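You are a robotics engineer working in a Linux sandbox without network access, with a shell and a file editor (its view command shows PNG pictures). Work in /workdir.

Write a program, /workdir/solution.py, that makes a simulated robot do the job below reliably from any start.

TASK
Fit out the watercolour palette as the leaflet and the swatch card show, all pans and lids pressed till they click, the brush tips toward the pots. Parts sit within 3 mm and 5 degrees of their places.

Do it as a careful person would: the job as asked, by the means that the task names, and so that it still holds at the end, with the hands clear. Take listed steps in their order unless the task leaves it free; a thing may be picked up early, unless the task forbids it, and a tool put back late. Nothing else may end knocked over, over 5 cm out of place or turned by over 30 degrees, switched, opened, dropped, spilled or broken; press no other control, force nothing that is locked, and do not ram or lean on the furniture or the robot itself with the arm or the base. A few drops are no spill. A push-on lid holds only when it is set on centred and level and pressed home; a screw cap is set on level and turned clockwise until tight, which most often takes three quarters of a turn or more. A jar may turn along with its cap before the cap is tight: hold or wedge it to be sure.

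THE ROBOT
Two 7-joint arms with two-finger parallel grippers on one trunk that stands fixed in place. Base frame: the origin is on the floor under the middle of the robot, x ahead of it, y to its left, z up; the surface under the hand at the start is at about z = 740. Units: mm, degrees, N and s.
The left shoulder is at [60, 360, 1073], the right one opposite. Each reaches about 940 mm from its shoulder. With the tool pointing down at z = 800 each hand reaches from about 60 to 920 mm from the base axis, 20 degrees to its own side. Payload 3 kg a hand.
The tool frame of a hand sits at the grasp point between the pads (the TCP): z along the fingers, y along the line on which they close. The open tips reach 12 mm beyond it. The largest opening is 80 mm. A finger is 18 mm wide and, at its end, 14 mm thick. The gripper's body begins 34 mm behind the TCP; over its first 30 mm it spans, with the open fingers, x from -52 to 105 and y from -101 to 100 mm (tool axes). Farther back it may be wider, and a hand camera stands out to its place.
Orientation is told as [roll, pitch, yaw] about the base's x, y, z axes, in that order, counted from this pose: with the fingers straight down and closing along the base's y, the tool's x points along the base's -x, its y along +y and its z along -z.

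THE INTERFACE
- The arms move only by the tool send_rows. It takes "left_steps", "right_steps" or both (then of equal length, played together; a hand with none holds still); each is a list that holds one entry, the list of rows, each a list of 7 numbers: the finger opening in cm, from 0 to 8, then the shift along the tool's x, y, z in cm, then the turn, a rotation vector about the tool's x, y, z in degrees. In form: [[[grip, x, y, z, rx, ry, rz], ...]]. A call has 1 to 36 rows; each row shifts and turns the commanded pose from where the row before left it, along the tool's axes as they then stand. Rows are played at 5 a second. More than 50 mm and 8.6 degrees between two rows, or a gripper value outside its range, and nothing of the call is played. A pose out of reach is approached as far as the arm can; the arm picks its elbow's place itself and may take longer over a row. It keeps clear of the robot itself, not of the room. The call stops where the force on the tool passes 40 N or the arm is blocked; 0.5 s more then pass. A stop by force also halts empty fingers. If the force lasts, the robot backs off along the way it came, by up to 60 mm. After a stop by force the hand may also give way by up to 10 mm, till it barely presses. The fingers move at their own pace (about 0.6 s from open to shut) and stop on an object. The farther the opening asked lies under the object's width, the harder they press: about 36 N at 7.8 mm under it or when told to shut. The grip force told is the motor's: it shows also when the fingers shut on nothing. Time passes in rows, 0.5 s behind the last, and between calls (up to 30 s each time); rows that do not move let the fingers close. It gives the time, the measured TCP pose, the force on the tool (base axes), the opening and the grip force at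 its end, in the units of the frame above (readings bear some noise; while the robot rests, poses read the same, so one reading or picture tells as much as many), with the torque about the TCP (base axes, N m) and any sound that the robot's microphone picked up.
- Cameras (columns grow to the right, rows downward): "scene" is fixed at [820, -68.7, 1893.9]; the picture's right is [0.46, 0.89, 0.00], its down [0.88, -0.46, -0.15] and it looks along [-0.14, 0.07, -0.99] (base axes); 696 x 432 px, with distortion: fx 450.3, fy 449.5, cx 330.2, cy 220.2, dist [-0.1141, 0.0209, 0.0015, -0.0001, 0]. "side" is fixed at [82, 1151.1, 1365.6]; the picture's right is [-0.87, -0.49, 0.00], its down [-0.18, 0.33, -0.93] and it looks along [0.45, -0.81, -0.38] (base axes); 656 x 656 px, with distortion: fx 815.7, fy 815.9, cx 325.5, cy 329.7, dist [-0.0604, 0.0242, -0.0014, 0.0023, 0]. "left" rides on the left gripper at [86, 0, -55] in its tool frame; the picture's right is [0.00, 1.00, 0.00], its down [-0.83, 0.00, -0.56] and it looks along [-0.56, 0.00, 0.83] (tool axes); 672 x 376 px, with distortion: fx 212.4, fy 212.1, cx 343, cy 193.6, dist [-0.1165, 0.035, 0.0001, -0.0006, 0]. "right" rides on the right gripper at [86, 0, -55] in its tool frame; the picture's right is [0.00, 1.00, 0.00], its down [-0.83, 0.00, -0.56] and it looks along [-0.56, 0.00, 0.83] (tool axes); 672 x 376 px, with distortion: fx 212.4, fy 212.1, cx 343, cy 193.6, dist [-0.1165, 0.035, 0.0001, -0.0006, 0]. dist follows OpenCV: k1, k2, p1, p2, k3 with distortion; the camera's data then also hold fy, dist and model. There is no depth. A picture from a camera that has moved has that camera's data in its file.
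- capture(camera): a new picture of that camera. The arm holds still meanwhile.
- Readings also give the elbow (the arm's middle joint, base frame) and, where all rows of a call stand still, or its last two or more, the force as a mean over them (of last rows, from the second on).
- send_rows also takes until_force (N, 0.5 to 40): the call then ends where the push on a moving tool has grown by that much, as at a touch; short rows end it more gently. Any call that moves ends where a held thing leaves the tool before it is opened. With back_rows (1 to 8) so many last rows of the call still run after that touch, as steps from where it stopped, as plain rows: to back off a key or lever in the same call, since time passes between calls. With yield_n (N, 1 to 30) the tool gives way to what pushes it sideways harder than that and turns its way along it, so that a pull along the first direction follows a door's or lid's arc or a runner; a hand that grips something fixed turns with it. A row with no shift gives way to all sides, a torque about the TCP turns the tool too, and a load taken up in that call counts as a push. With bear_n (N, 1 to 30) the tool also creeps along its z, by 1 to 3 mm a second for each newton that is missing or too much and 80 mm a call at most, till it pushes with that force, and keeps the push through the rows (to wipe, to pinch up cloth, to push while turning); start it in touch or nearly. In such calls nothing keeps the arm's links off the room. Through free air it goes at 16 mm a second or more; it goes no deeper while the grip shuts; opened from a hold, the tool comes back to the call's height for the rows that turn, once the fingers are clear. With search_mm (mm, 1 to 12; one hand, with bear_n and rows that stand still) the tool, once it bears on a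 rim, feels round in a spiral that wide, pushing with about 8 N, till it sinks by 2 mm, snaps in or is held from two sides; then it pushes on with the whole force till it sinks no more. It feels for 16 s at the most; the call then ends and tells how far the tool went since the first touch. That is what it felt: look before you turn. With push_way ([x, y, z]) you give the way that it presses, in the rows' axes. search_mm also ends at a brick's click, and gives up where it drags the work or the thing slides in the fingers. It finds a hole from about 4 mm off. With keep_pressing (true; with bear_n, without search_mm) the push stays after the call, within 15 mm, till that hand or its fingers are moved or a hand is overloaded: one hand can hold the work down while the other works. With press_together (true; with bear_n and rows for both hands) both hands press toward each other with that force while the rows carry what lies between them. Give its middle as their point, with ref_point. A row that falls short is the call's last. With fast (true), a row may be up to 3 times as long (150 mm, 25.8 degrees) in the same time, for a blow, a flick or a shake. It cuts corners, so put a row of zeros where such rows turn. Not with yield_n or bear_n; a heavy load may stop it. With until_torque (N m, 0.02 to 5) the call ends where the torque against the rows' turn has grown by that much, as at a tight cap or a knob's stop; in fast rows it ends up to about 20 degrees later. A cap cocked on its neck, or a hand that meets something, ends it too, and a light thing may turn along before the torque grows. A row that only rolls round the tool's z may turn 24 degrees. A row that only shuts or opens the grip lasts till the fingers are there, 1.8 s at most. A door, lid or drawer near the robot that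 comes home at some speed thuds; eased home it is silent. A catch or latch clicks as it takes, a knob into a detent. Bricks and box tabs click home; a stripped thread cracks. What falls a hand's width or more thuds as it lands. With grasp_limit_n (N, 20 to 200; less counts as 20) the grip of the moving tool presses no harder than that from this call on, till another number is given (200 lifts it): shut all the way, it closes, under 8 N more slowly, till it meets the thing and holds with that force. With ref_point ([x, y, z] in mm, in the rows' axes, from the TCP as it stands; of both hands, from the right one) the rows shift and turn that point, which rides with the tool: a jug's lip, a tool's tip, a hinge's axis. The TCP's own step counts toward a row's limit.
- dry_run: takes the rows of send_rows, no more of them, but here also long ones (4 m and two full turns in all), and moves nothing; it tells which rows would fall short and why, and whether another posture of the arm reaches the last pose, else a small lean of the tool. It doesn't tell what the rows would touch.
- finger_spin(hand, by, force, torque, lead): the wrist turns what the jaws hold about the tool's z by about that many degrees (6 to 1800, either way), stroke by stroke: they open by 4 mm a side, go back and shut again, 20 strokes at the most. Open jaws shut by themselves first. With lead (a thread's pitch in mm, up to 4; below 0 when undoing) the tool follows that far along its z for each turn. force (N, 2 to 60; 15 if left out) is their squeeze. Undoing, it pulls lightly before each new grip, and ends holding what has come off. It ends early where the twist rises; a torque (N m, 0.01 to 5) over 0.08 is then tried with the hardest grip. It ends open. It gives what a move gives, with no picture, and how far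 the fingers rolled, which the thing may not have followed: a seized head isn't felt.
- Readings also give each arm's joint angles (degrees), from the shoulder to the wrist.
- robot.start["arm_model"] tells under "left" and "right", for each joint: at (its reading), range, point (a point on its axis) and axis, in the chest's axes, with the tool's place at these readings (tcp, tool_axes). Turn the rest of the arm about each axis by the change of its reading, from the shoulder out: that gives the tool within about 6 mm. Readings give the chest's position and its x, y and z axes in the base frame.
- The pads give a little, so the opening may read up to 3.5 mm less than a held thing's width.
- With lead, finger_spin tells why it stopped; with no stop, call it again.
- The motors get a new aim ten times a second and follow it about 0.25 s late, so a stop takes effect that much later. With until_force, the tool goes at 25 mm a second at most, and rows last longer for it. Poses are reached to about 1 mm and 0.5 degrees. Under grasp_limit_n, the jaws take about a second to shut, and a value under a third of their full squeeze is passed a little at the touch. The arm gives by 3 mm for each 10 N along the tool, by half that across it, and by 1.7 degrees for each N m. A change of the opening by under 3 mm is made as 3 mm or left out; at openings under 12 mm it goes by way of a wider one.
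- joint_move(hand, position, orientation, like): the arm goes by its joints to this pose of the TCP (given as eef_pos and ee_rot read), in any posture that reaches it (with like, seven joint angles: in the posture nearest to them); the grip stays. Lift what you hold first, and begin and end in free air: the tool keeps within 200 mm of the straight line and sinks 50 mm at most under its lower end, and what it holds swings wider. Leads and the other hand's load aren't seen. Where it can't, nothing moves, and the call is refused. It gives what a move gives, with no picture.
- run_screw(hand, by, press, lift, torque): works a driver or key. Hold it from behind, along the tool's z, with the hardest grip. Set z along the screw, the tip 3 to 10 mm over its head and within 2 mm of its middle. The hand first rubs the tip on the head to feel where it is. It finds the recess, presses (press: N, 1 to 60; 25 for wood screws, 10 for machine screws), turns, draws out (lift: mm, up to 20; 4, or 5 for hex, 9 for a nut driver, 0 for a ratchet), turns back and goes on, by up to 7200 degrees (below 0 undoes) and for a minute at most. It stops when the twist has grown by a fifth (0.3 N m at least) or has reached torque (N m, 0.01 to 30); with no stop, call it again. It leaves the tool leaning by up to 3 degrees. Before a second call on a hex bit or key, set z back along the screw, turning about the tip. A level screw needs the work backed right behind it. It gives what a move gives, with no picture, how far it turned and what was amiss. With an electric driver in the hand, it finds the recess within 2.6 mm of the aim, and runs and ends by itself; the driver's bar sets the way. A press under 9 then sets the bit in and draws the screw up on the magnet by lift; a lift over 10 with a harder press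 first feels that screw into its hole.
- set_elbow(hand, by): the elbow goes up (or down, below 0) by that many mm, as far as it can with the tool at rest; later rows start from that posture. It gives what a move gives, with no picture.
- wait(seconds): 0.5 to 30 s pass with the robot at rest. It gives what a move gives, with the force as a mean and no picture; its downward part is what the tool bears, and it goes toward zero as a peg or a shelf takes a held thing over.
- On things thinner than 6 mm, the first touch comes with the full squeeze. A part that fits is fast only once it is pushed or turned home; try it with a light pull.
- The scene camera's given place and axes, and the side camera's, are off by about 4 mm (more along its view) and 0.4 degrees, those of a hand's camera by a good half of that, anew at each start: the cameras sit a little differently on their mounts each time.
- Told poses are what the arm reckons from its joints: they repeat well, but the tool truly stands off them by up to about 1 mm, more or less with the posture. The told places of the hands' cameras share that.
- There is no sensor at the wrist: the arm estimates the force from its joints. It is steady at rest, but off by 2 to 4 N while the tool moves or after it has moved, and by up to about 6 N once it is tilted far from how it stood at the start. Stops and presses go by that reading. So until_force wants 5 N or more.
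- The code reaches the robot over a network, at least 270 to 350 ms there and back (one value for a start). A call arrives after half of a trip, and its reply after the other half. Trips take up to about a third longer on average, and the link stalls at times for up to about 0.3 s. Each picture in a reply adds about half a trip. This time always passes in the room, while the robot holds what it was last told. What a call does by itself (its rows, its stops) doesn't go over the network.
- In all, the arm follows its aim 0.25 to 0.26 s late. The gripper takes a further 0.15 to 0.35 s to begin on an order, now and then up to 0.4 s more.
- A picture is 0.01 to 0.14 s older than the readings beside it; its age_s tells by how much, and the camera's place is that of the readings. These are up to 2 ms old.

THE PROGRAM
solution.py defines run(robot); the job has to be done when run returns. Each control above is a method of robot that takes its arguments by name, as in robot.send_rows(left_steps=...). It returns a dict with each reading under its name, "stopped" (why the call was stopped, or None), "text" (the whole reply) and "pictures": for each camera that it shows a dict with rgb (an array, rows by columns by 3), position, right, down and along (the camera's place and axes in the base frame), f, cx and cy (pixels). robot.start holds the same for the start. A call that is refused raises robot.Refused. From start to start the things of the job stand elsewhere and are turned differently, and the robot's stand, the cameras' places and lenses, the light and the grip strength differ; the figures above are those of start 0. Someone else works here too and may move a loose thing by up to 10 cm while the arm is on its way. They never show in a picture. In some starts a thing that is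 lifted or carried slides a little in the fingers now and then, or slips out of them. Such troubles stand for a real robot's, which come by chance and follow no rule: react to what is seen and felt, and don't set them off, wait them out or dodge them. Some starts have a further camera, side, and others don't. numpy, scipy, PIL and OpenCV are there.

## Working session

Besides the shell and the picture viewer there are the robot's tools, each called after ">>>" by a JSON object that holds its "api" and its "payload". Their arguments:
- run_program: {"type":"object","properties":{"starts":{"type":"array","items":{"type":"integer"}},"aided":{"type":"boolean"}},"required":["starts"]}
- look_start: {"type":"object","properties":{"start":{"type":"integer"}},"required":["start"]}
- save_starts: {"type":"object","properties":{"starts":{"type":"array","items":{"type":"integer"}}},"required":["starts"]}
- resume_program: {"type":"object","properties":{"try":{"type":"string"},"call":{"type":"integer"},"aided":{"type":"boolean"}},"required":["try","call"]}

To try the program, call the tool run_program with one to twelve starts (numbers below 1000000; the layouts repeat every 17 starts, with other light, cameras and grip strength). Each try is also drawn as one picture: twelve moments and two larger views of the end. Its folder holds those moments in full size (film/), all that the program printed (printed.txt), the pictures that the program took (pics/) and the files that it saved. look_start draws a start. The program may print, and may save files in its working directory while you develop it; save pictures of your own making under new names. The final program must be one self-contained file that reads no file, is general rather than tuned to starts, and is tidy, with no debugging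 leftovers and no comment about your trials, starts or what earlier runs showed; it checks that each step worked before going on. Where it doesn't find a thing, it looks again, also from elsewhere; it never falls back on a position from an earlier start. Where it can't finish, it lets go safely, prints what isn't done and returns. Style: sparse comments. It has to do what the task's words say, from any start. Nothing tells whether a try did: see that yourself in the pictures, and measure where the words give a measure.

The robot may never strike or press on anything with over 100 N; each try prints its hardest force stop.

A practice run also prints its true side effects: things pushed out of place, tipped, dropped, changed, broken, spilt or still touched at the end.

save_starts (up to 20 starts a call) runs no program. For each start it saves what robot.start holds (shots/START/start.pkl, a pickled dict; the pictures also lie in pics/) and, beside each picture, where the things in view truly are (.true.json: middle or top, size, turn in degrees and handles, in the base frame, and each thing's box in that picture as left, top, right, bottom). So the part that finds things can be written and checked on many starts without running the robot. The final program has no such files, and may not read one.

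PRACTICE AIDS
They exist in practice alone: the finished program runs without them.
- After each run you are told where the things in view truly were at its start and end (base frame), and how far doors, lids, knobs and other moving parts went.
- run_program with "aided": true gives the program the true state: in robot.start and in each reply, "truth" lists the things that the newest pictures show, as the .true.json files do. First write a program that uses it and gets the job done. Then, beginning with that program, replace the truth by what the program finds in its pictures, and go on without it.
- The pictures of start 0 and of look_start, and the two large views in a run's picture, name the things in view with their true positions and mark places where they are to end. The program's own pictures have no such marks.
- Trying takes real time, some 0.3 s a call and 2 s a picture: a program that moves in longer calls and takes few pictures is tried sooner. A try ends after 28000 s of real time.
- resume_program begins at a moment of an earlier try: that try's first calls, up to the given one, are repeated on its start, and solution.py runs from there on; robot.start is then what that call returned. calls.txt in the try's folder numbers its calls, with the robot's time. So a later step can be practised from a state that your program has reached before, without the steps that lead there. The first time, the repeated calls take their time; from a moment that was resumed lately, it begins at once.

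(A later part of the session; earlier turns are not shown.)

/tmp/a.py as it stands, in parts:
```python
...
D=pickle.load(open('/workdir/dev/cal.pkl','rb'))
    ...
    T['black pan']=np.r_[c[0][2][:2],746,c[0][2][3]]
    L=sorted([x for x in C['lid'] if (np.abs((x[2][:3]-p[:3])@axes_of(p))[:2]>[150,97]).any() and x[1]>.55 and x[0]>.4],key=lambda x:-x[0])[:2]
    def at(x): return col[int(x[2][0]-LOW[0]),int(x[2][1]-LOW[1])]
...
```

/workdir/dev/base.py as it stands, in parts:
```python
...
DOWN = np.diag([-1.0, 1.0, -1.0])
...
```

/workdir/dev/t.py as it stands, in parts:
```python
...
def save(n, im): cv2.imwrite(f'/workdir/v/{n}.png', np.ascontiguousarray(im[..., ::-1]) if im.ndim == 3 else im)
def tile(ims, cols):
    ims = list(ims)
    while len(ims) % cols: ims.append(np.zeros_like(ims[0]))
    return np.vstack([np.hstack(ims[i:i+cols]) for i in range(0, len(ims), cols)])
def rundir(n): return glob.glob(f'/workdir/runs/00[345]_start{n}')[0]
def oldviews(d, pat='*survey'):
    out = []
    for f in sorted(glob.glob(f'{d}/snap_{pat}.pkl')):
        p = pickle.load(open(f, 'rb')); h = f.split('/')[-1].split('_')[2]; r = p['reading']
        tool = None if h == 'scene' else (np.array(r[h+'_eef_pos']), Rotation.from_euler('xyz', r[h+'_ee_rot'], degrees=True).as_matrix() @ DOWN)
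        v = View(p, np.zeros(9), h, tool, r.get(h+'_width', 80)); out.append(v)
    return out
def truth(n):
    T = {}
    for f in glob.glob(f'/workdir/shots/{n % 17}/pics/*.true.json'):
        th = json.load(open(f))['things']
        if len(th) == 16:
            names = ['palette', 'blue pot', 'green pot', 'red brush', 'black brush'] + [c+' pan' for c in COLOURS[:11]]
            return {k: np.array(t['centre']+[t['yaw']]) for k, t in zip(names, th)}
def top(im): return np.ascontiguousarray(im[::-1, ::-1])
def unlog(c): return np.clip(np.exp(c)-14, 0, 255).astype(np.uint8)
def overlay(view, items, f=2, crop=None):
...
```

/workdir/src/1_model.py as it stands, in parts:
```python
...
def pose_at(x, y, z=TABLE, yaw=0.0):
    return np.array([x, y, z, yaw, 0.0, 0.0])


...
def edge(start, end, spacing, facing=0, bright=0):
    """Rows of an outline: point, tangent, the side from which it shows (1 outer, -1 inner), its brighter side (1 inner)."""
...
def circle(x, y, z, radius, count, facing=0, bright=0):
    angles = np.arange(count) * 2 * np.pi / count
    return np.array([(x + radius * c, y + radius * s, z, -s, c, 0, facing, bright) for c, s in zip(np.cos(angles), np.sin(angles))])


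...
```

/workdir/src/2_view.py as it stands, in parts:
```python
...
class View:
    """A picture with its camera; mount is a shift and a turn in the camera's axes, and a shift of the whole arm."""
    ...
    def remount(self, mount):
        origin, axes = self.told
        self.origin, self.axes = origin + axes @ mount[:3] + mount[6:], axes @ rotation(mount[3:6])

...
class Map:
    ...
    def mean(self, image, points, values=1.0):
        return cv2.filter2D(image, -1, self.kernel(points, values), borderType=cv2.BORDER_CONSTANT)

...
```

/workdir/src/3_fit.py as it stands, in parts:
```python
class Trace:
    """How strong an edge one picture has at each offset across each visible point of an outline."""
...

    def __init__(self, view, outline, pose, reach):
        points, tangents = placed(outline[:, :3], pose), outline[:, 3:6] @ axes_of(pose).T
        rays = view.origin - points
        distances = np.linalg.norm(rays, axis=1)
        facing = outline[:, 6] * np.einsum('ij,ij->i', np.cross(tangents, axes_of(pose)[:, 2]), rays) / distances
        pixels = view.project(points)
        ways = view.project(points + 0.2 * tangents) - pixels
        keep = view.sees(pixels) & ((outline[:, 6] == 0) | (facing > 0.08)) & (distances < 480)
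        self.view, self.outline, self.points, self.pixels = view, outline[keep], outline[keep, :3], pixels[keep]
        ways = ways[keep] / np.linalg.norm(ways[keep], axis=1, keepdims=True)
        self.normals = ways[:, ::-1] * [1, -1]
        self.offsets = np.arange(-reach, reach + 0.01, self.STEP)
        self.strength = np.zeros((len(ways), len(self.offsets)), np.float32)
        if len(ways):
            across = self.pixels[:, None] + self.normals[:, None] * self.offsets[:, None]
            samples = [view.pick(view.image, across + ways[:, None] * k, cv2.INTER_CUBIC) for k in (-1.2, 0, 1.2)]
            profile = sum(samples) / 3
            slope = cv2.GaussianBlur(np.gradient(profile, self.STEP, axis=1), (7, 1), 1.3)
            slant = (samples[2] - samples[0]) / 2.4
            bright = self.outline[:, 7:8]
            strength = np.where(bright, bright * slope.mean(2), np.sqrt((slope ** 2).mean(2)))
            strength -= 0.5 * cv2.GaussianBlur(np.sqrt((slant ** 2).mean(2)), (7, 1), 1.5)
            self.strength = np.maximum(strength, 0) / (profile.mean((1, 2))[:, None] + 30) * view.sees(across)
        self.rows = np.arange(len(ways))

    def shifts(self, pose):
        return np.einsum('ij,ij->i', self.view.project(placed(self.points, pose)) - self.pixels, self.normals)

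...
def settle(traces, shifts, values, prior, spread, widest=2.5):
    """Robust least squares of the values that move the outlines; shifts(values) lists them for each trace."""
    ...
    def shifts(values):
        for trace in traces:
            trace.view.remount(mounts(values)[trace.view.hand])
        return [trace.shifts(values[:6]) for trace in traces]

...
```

View /workdir/v/a.png

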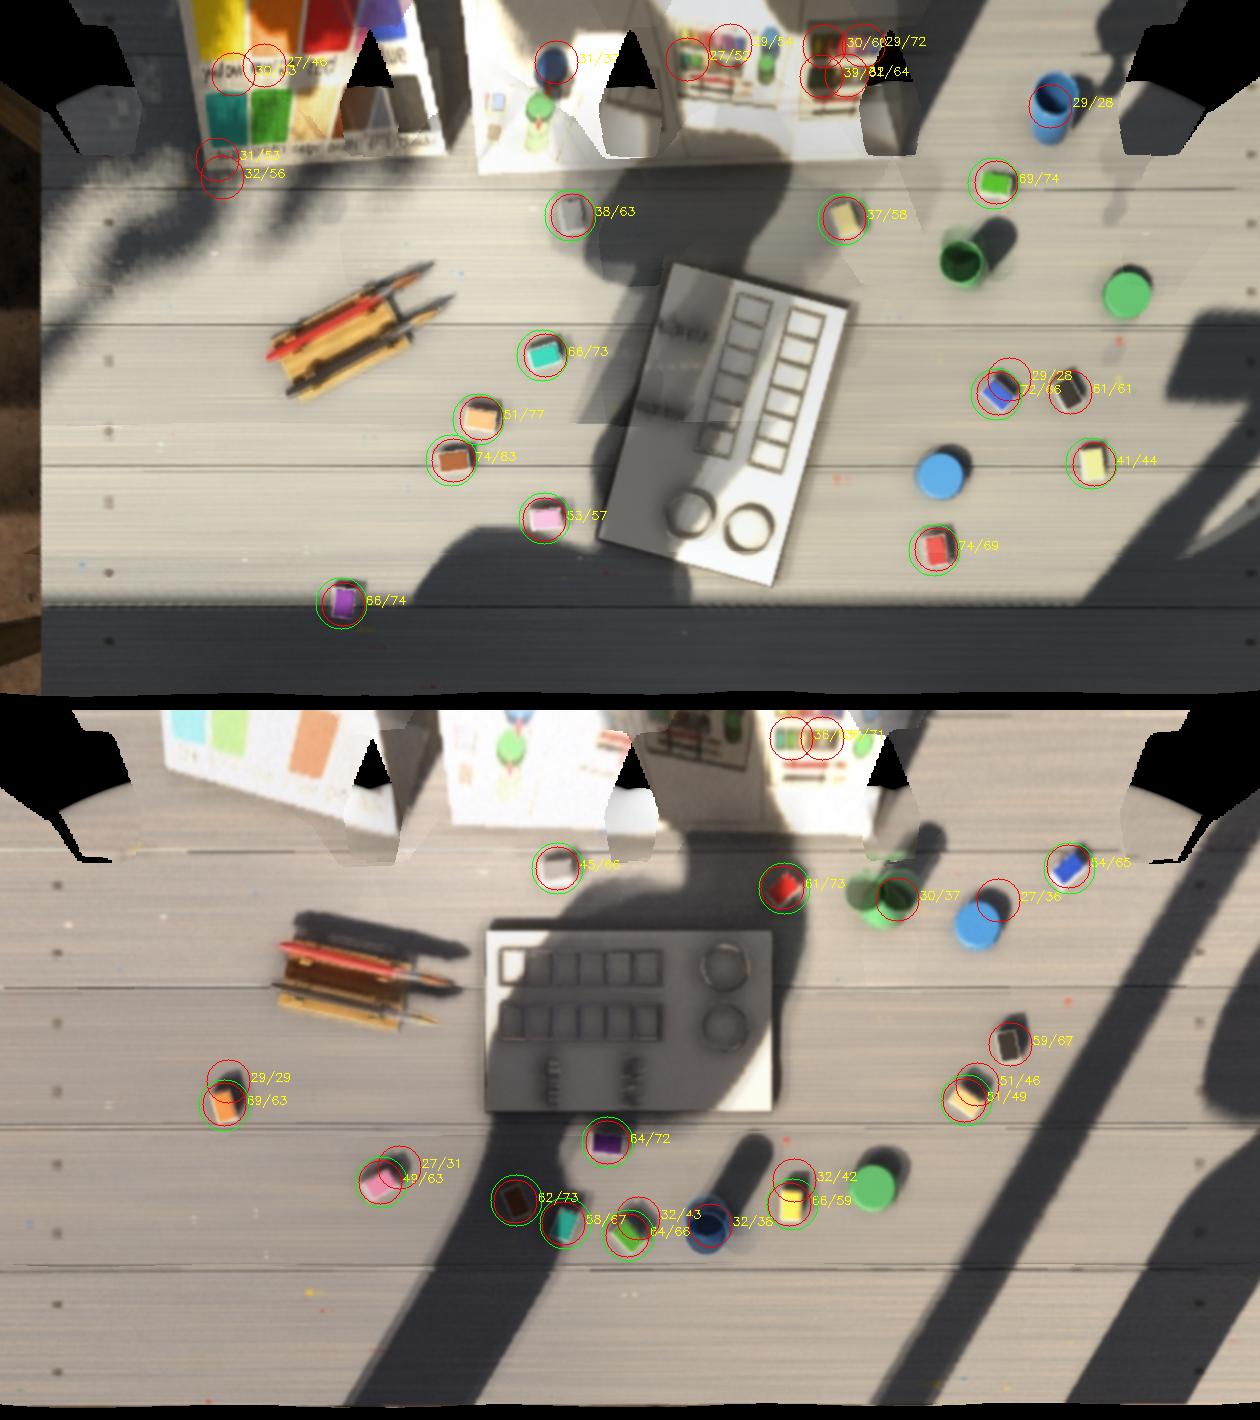

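```bash
cd /workdir; sed -i 's/and x\[1\]>.55 and x\[0\]>.4\]/and x[1]>.55]/' /tmp/a.py; cat >> /tmp/a.py <<'E'
save('b',np.vstack([top(unlog(D[n][3])) for n in (13,5)])); print(TT[13]['blue lid'],TT[13]['green lid'])
E
python /tmp/a.py
```

```text
[ 383.44 -159.67  746.      0.  ] [ 874.83 -297.82  746.      0.  ]
```

View /workdir/v/a.png

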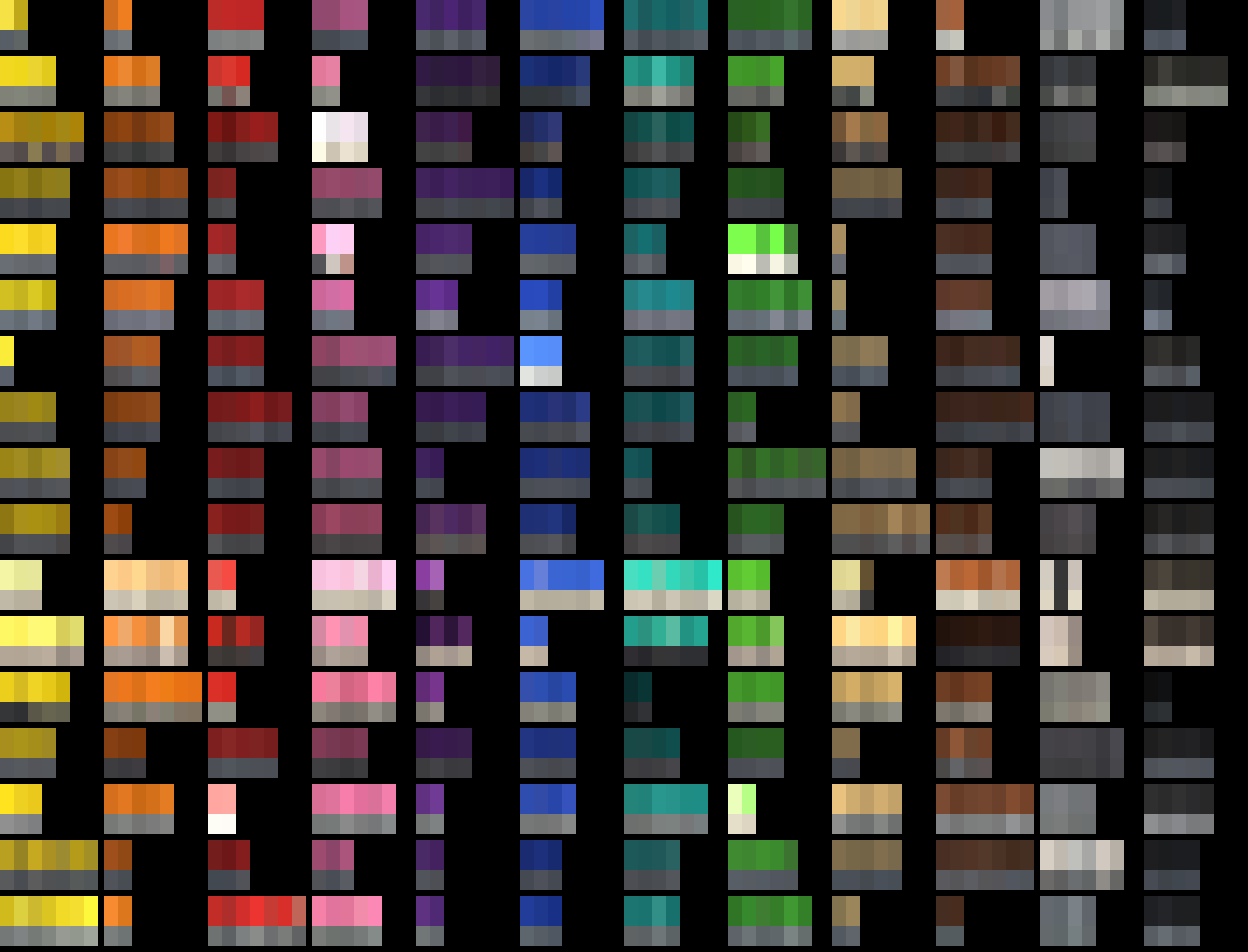

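View /workdir/v/b.png

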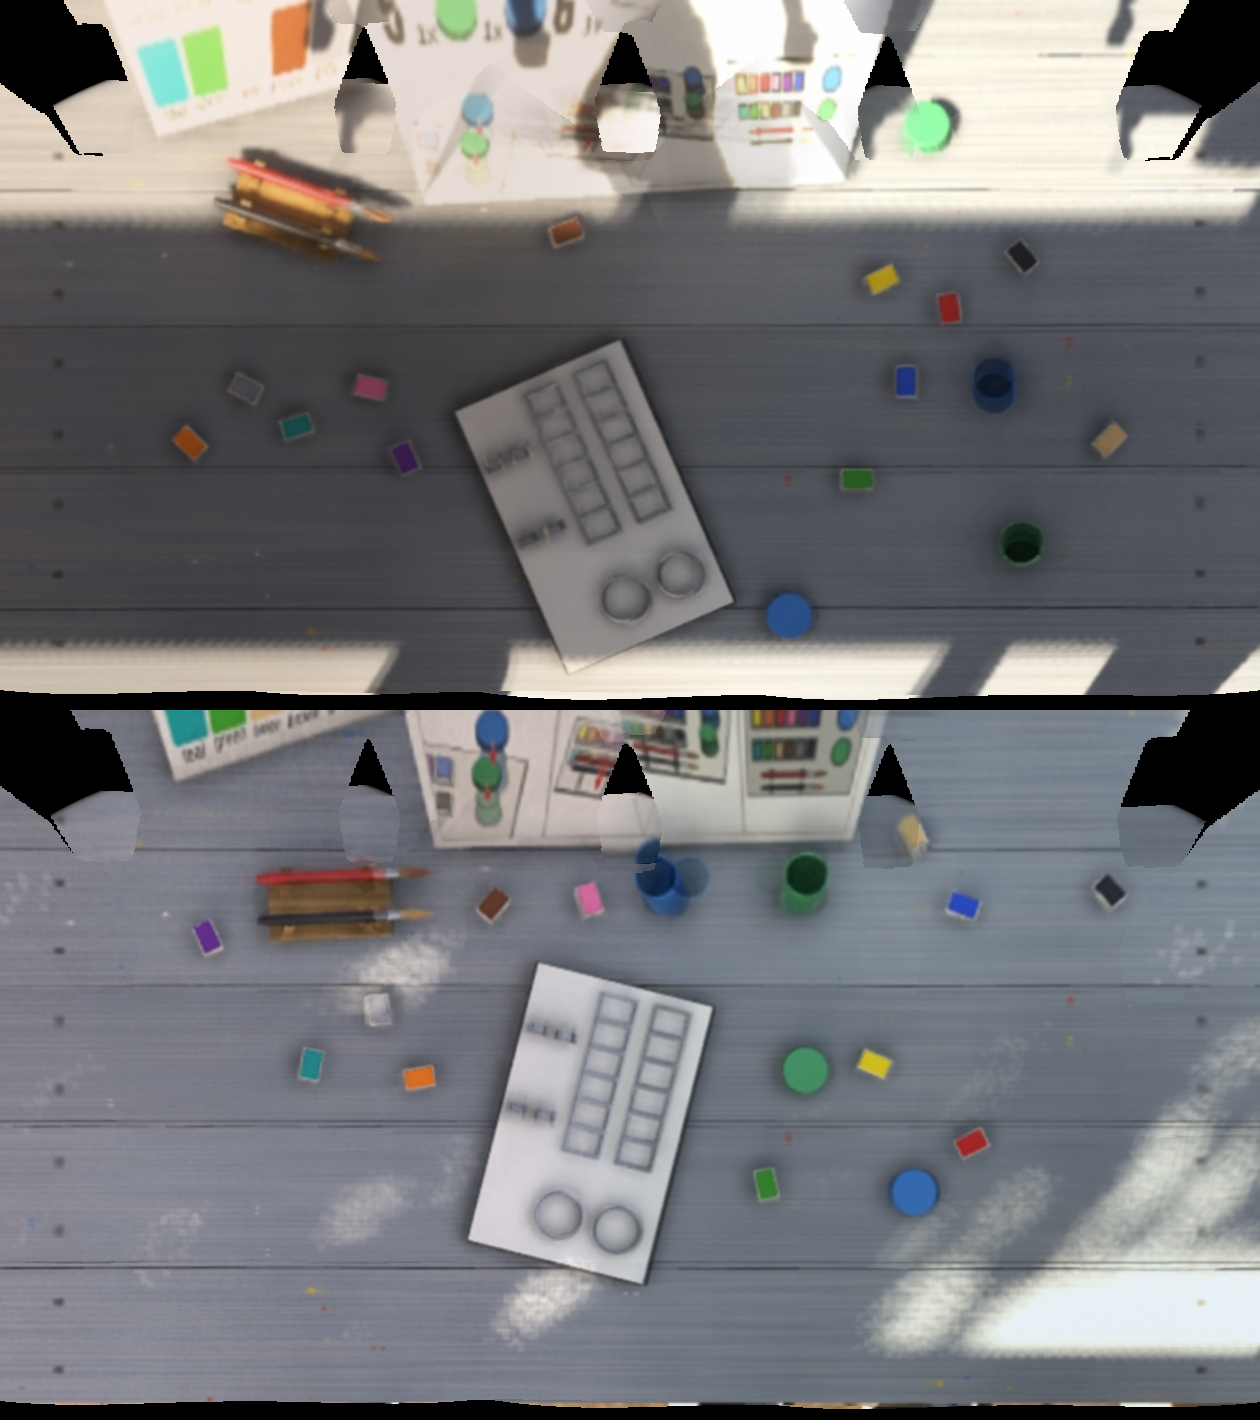

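```bash
cd /workdir; cat > /tmp/a.py <<'E'
exec(open('/workdir/dev/t.py').read())
S=pickle.load(open('/workdir/dev/col.pkl','rb'))
COL=dict(zip(COLOURS,[(255,230,0),(255,130,0),(255,0,0),(255,120,190),(150,40,220),(40,80,255),(0,200,190),(0,200,0),(220,190,130),(140,70,30),(170,170,170),(70,70,70)]))
im=np.zeros((640,1280,3),np.uint8)
for n,k,sh,c,t in S:
    a=np.log(c+14); b=np.log(np.median(t,0)+14); r=a-b
    x,y=(r[0]-r[1])/2**.5,(r[0]+r[1]-2*r[2])/6**.5
    cv2.circle(im,(int(320+x*250),int(320-y*200)),2,COL[k],-1)
    if k in ('yellow','orange','red','beige','brown','grey','black','pink'): cv2.circle(im,(int(700+np.hypot(x,y)*350),int(280-r.mean()*220)),2,COL[k],-1)
save('a',im)
for k in COLOURS:
    R=np.array([np.log(c+14)-np.log(np.median(t,0)+14) for n,kk,sh,c,t in S if kk==k and np.median(t)<130 and np.log(t+14).mean(1).std()<.08]); print(k,len(R),np.median(R,0),R.std(0))
for n in range(17): print(n,np.median([np.median(t,0) for m,kk,sh,c,t in S if m==n],0),end='')
E
python /tmp/a.py
```

```text
yellow 28 [ 0.62  0.47 -0.93] [0.03 0.03 0.17]
orange 24 [ 0.62 -0.   -0.98] [0.03 0.03 0.13]
red 24 [ 0.44 -0.72 -0.79] [0.03 0.07 0.06]
pink 36 [ 0.6  -0.04  0.23] [0.05 0.04 0.04]
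purple 53 [-0.09 -0.59  0.13] [0.05 0.1  0.03]
blue 31 [-0.7  -0.39  0.32] [0.11 0.05 0.04]
teal 46 [-0.85  0.12  0.07] [0.14 0.03 0.03]
green 30 [-0.48  0.12 -0.73] [0.08 0.03 0.08]
beige 23 [ 0.45  0.26 -0.11] [0.04 0.04 0.03]
brown 35 [-0.08 -0.45 -0.76] [0.04 0.07 0.08]
grey 30 [0.02 0.02 0.04] [0.03 0.03 0.03]
black 20 [-0.69 -0.73 -0.77] [0.1  0.09 0.07]
0 [ 94.05 102.65 107.12]1 [112.78 109.12 103.43]2 [71.15 69.4  69.58]3 [68.47 70.66 75.57]4 [93.28 94.86 99.54]5 [113.11 115.84 126.2 ]6 [75.38 78.78 87.45]7 [67.44 69.83 76.61]8 [74.85 77.65 84.23]9 [78.37 76.   76.94]10 [191.56 184.72 166.3 ]11 [166.92 153.93 143.76]12 [128.87 123.82 115.02]13 [72.46 74.19 81.28]14 [123.1  126.51 125.29]15 [81.24 83.58 89.2 ]16 [108.89 111.39 111.85]
```

View /workdir/v/a.png

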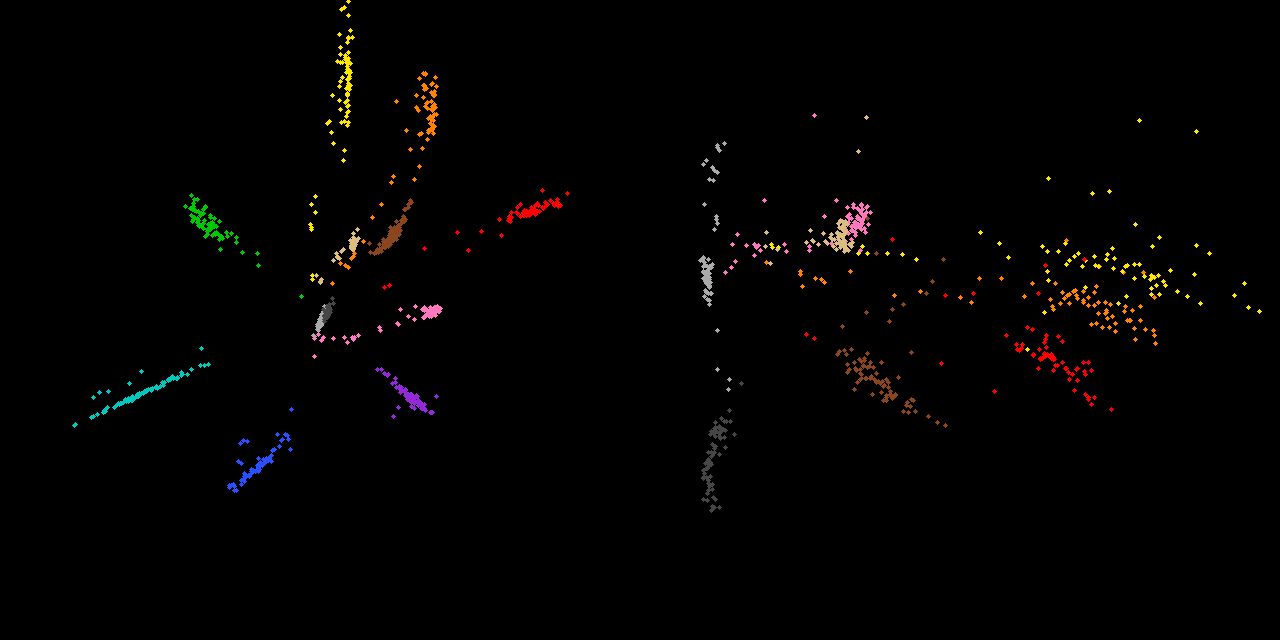

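```bash
cd /workdir; cat > /tmp/a.py <<'E'
exec(open('/workdir/dev/t.py').read())
from scipy.optimize import least_squares
S=[s for s in pickle.load(open('/workdir/dev/col.pkl','rb')) if np.log(s[4]+14).mean(1).std()<.15 and s[3].max()<253]
K=np.array([COLOURS.index(s[1]) for s in S]); R=np.array([np.log(s[3]+14)-np.log(np.median(s[4],0)+14) for s in S])
Ls=np.geomspace(0.08,8,40)
def shown(x,m,e):
    x=x+m*(x.mean(-1,keepdims=True)-x); y=x**e/(1+x**e)
    y=y+m/(1-m)*(y-y.mean(-1,keepdims=True)); return np.log(np.clip(y,1e-4,1)**.45+.055)
def curves(p):
    A=np.exp(p[:36]).reshape(12,1,3); return shown(A*Ls[:,None],p[36],p[37])-shown(np.ones(3)*Ls[:,None],p[36],p[37])
def res(p):
    d=R[:,None]-curves(p)[K]; d=d-0.6*d.mean(-1,keepdims=True); c=(d**2).sum(-1)/.05**2+0.3*np.log(Ls/.15)**2
    i=c.argmin(1); res.i=i; return d[np.arange(len(i)),i].ravel()
p=np.r_[np.concatenate([np.median(R[K==k],0)*2.2 for k in range(12)]),.2,1.2]
r=least_squares(res,p,loss='cauchy',f_scale=.05); p=r.x; print(np.exp(p[:36]).reshape(12,3),p[36:],np.median(np.abs(r.fun))*1.48,np.percentile(np.abs(r.fun),[90,99]))
COL=[(255,230,0),(255,130,0),(255,0,0),(255,120,190),(150,40,220),(40,80,255),(0,200,190),(0,200,0),(220,190,130),(140,70,30),(170,170,170),(70,70,70)]
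im=np.zeros((640,1280,3),np.uint8)
def pts(r):
    x,y=(r[0]-r[1])/2**.5,(r[0]+r[1]-2*r[2])/6**.5
    return (int(320+x*250),int(350-y*230)),(int(700+np.hypot(x,y)*350),int(280-r.mean()*220))
for k,r in zip(K,R):
    for q in pts(r): cv2.circle(im,q,2,COL[k],-1)
for k,c in enumerate(curves(p)):
    for j in (0,1): cv2.polylines(im,[np.array([pts(r)[j] for r in c])],False,COL[k],1)
save('a',im); pickle.dump(p,open('/workdir/dev/tone.pkl','wb'))
E
python /tmp/a.py
```

```text
[[3.15 2.35 0.59]
 [3.26 1.06 0.51]
 [2.48 0.4  0.39]
 [3.22 1.01 1.56]
 [0.84 0.37 1.29]
 [0.34 0.5  1.9 ]
 [0.3  1.3  1.17]
 [0.41 1.33 0.29]
 [2.34 1.63 0.87]
 [0.86 0.38 0.23]
 [1.05 1.05 1.09]
 [0.21 0.19 0.18]] [0.66 1.54] 0.017482589181645747 [0.03 0.09]
```

View /workdir/v/a.png

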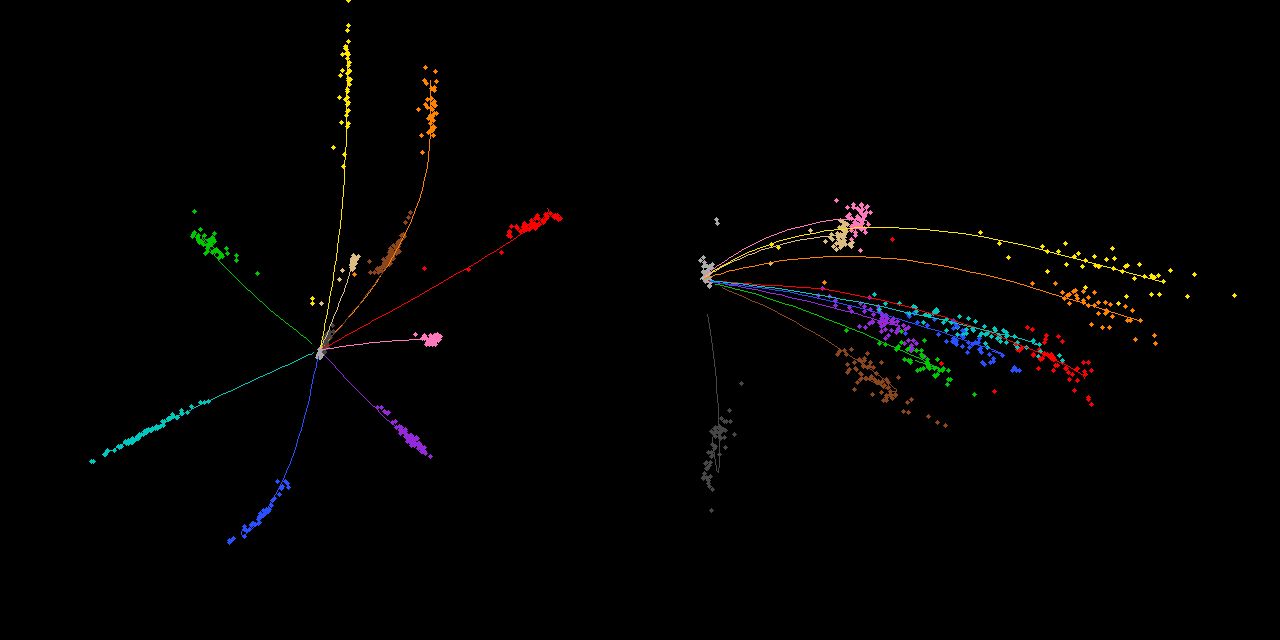

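```bash
cd /workdir; cat > /tmp/a.py <<'E'
exec(open('/workdir/dev/t.py').read())
S=pickle.load(open('/workdir/dev/col.pkl','rb'))
TINTS=np.array([(0.62,0.47,-0.93),(0.62,0,-0.98),(0.44,-0.72,-0.79),(0.6,-0.04,0.23),(-0.09,-0.59,0.13),(-0.7,-0.39,0.32),(-0.85,0.12,0.07),(-0.48,0.12,-0.73),(0.45,0.26,-0.11),(-0.08,-0.45,-0.76),(0.02,0.02,0.04),(-0.69,-0.73,-0.77)])
def cost(c,t):
    a=np.log(c+14); t=np.log(t+14); r=a-np.median(t,0); uneven=t.mean(1).std()
    w=np.geomspace(0.1,1.4,30)[:,None,None]
    d=r-w*TINTS-0.5*w*(1-w)*(TINTS.max(1)>0.3)[:,None]; lum=d.mean(2); ch=d-lum[...,None]
    bright=np.clip((c.max()-150)/80,0,1)
    k=(ch**2).sum(2)/(0.05+0.15*uneven+0.04*bright)**2+2*np.log1p((lum/(0.1+uneven))**2)+(np.log(w[...,0])/(0.2+0.8*bright))**2
    return 3*np.log1p(k.min(0)/3)
def margins(C):
    r,c=linear_sum_assignment(C); b=C[r,c].sum(); out=[]
    for i,j in zip(r,c):
        D=C.copy(); D[i,j]=1e3; x,y=linear_sum_assignment(D); out.append(D[x,y].sum()-b)
    return c,np.array(out)
rng=np.random.default_rng(0)
for n in range(17):
    P=[[(s[2],cost(s[3],s[4])) for s in S if s[0]==n and s[1]==k] for k in COLOURS]
    C=np.array([np.average([c for _,c in p],0,[w for w,_ in p]) for p in P]); c,m=margins(C)
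    bad=0;mm=0
    for _ in range(100):
        c1,m1=margins(np.array([p[rng.integers(len(p))][1] for p in P])); 
        if (c1!=np.arange(12)).any(): bad+=1; mm=max(mm,m1[c1!=np.arange(12)].max())
    print(n,(c==np.arange(12)).all(),'own',np.round(np.diag(C),1),'min margin %.1f'%m.min(),COLOURS[m.argmin()],'single bad',bad,round(mm,1), 'argmin wrong',[(COLOURS[i],COLOURS[j]) for i,j in enumerate(C.argmin(1)) if i!=j])
E
python /tmp/a.py
```

```text
0 True own [0.7 0.1 0.4 0.5 0.5 0.5 0.4 0.3 0.1 0.6 0.1 0.7] min margin 4.9 grey single bad 0 0 argmin wrong []
1 True own [0.1 0.2 0.1 0.2 1.1 0.7 0.7 0.7 0.8 1.6 1.  0.6] min margin 2.1 beige single bad 0 0 argmin wrong []
2 True own [0.5 0.8 0.7 2.1 0.4 0.9 0.6 0.3 0.2 0.3 0.2 0.7] min margin 5.2 pink single bad 0 0 argmin wrong [('pink', 'grey')]
3 True own [0.4 0.8 0.3 0.5 0.3 0.6 0.4 0.4 0.1 0.4 0.3 0.2] min margin 7.0 grey single bad 0 0 argmin wrong []
4 True own [0.7 1.  0.2 1.7 0.1 0.2 0.5 0.7 0.1 0.4 0.1 0.6] min margin 6.3 grey single bad 0 0 argmin wrong []
5 True own [0.2 0.1 0.3 0.1 1.2 0.6 0.5 0.5 0.2 0.7 1.3 1.4] min margin 4.1 grey single bad 0 0 argmin wrong []
6 True own [1.2 1.1 0.4 0.4 0.3 0.8 0.7 0.4 0.1 0.2 0.  0.9] min margin 4.9 grey single bad 0 0 argmin wrong []
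7 True own [0.4 0.6 0.3 0.3 0.2 0.7 0.7 0.1 0.2 0.4 0.1 0.2] min margin 7.2 grey single bad 0 0 argmin wrong []
8 True own [0.6 0.7 0.3 0.1 0.2 0.4 0.2 0.7 0.2 0.3 1.5 0.2] min margin 4.5 grey single bad 0 0 argmin wrong []
9 True own [0.5 0.8 0.6 0.1 0.8 0.2 0.7 0.3 0.1 0.4 0.1 0.3] min margin 6.8 beige single bad 0 0 argmin wrong []
10 True own [2.1 1.3 1.6 1.4 1.8 0.7 0.3 0.5 0.8 0.4 0.1 1.1] min margin 1.1 yellow single bad 41 0.4 argmin wrong [('yellow', 'beige'), ('orange', 'beige'), ('pink', 'grey')]
11 True own [0.9 0.7 1.3 0.6 1.8 0.5 2.1 0.3 0.4 0.3 0.1 0.5] min margin 1.5 orange single bad 6 0.1 argmin wrong []
12 True own [1.2 0.3 0.2 0.1 0.7 0.4 0.5 0.5 0.1 0.6 0.1 0.1] min margin 4.8 grey single bad 0 0 argmin wrong []
13 True own [0.2 0.3 0.4 0.2 0.2 0.3 0.7 0.2 0.3 1.1 0.2 0.2] min margin 5.0 beige single bad 0 0 argmin wrong []
14 True own [0.5 0.7 2.1 0.1 0.7 0.4 0.5 1.1 0.1 0.6 0.  1. ] min margin 5.3 red single bad 0 0 argmin wrong [('red', 'brown')]
15 True own [0.6 1.  0.3 0.1 0.2 0.4 1.1 0.9 0.1 0.5 1.4 0.1] min margin 4.6 grey single bad 0 0 argmin wrong []
16 True own [0.6 0.2 0.7 0.2 0.8 0.5 0.6 0.6 0.1 0.8 0.1 0.9] min margin 6.1 grey single bad 0 0 argmin wrong []
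```

```bash
cd /workdir
cat >> dev/t.py <<'E'
def startviews(n):
    s = pickle.load(open(f'/workdir/shots/{n}/start.pkl', 'rb')); out = []
    for h in HANDS:
        out.append(View(s['pictures'][h], np.zeros(9), h, (np.array(s[h+'_eef_pos']), Rotation.from_euler('xyz', s[h+'_ee_rot'], degrees=True).as_matrix() @ DOWN)))
    return out
E
sed -i 's/ & (distances < 480)/ \& (distances < farthest)/; s/def __init__(self, view, outline, pose, reach):/def __init__(self, view, outline, pose, reach, farthest=1500):/' src/3_fit.py
cat > /tmp/a.py <<'E'
exec(open('/workdir/dev/t.py').read())
D=pickle.load(open('/workdir/dev/cal.pkl','rb'))
def stand(g):
    w,L,a,z0=g; s,c=np.sin(np.radians(a)),np.cos(np.radians(a))
    P=[(0,w/2,z0),(0,-w/2,z0),(L*s,-w/2,z0+L*c),(L*s,w/2,z0+L*c)]
    return np.vstack([edge(P[i-1],P[i],np.linalg.norm(np.subtract(P[i],P[i-1]))/30) for i in range(4)])
n=5;V=oldviews(rundir(n))+startviews(n)
for v in V: v.remount(D[n][1][v.hand])
sc=oldviews(rundir(n),'*clear')
A=pose_at(876,-14,740,1.2); B=pose_at(985,345,740,-17)
items=[(stand([435,305,28,2]),A),(stand([256,165,28,2]),B)]
save('a',tile([cv2.resize(overlay(v,items,2),(672,376),interpolation=cv2.INTER_AREA) for v in (V[12],V[13],V[8],V[10],V[4],sc[0])],2))
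E
python /tmp/a.py
```

```text
(no output)
```

View /workdir/v/a.png

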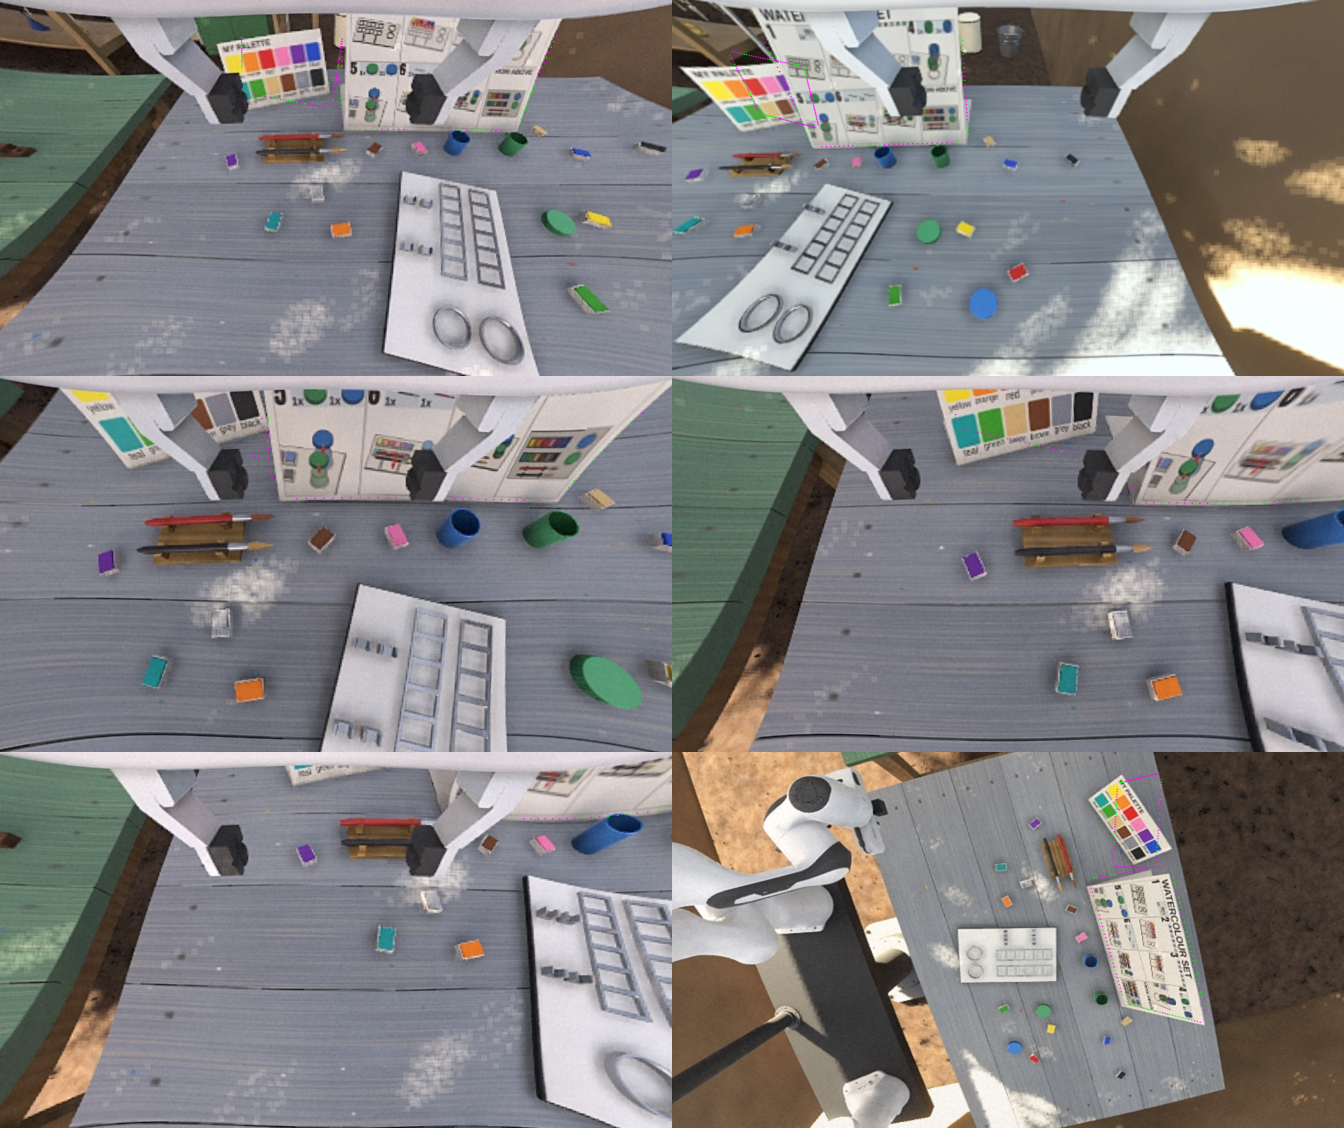

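```bash
cd /workdir; cat > /tmp/a.py <<'E'
exec(open('/workdir/dev/t.py').read())
D=pickle.load(open('/workdir/dev/cal.pkl','rb'))
def stand(g):
    w,L,a,z0=g; s,c=np.sin(np.radians(a)),np.cos(np.radians(a))
    P=[(0,w/2,z0),(0,-w/2,z0),(L*s,-w/2,z0+L*c),(L*s,w/2,z0+L*c)]
    return np.vstack([edge(P[i-1],P[i],np.linalg.norm(np.subtract(P[i],P[i-1]))/30,0,1) for i in range(4)])
n=5;V=oldviews(rundir(n))+startviews(n)
for v in V: v.remount(D[n][1][v.hand])
sc=oldviews(rundir(n),'*clear')
items=[]
for g,p in (([435,305,28,2],pose_at(876,-14,740,1.2)),([256,165,28,2],pose_at(985,345,740,17))):
    x=np.r_[g,p]
    for reach in (14,14,10,6,4,4):
        o=stand(x[:4]); tr=[Trace(v,np.c_[o,np.arange(len(o))],x[4:],reach) for v in V[4:]]
        def sh(x):
            o=stand(x[:4])
            for t in tr: t.points=o[t.outline[:,8].astype(int),:3]
            return [t.shifts(x[4:]) for t in tr]
        x=settle(tr,sh,x,x.copy(),np.array([5,5,2,0,9,9,0,3,0,0]),reach*.7)
    print(x); items.append((stand(x[:4]),x[4:]))
save('a',tile([cv2.resize(overlay(v,items,2),(672,376),interpolation=cv2.INTER_AREA) for v in (V[12],V[13],V[8],V[10],V[4],sc[0])],2))
E
python /tmp/a.py
```

```text
[422.22 304.99  28.61   2.   871.96 -14.59 740.     1.09   0.     0.  ]
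[243.18 153.36  28.54   2.   975.58 342.85 740.    18.94   0.     0.  ]
```

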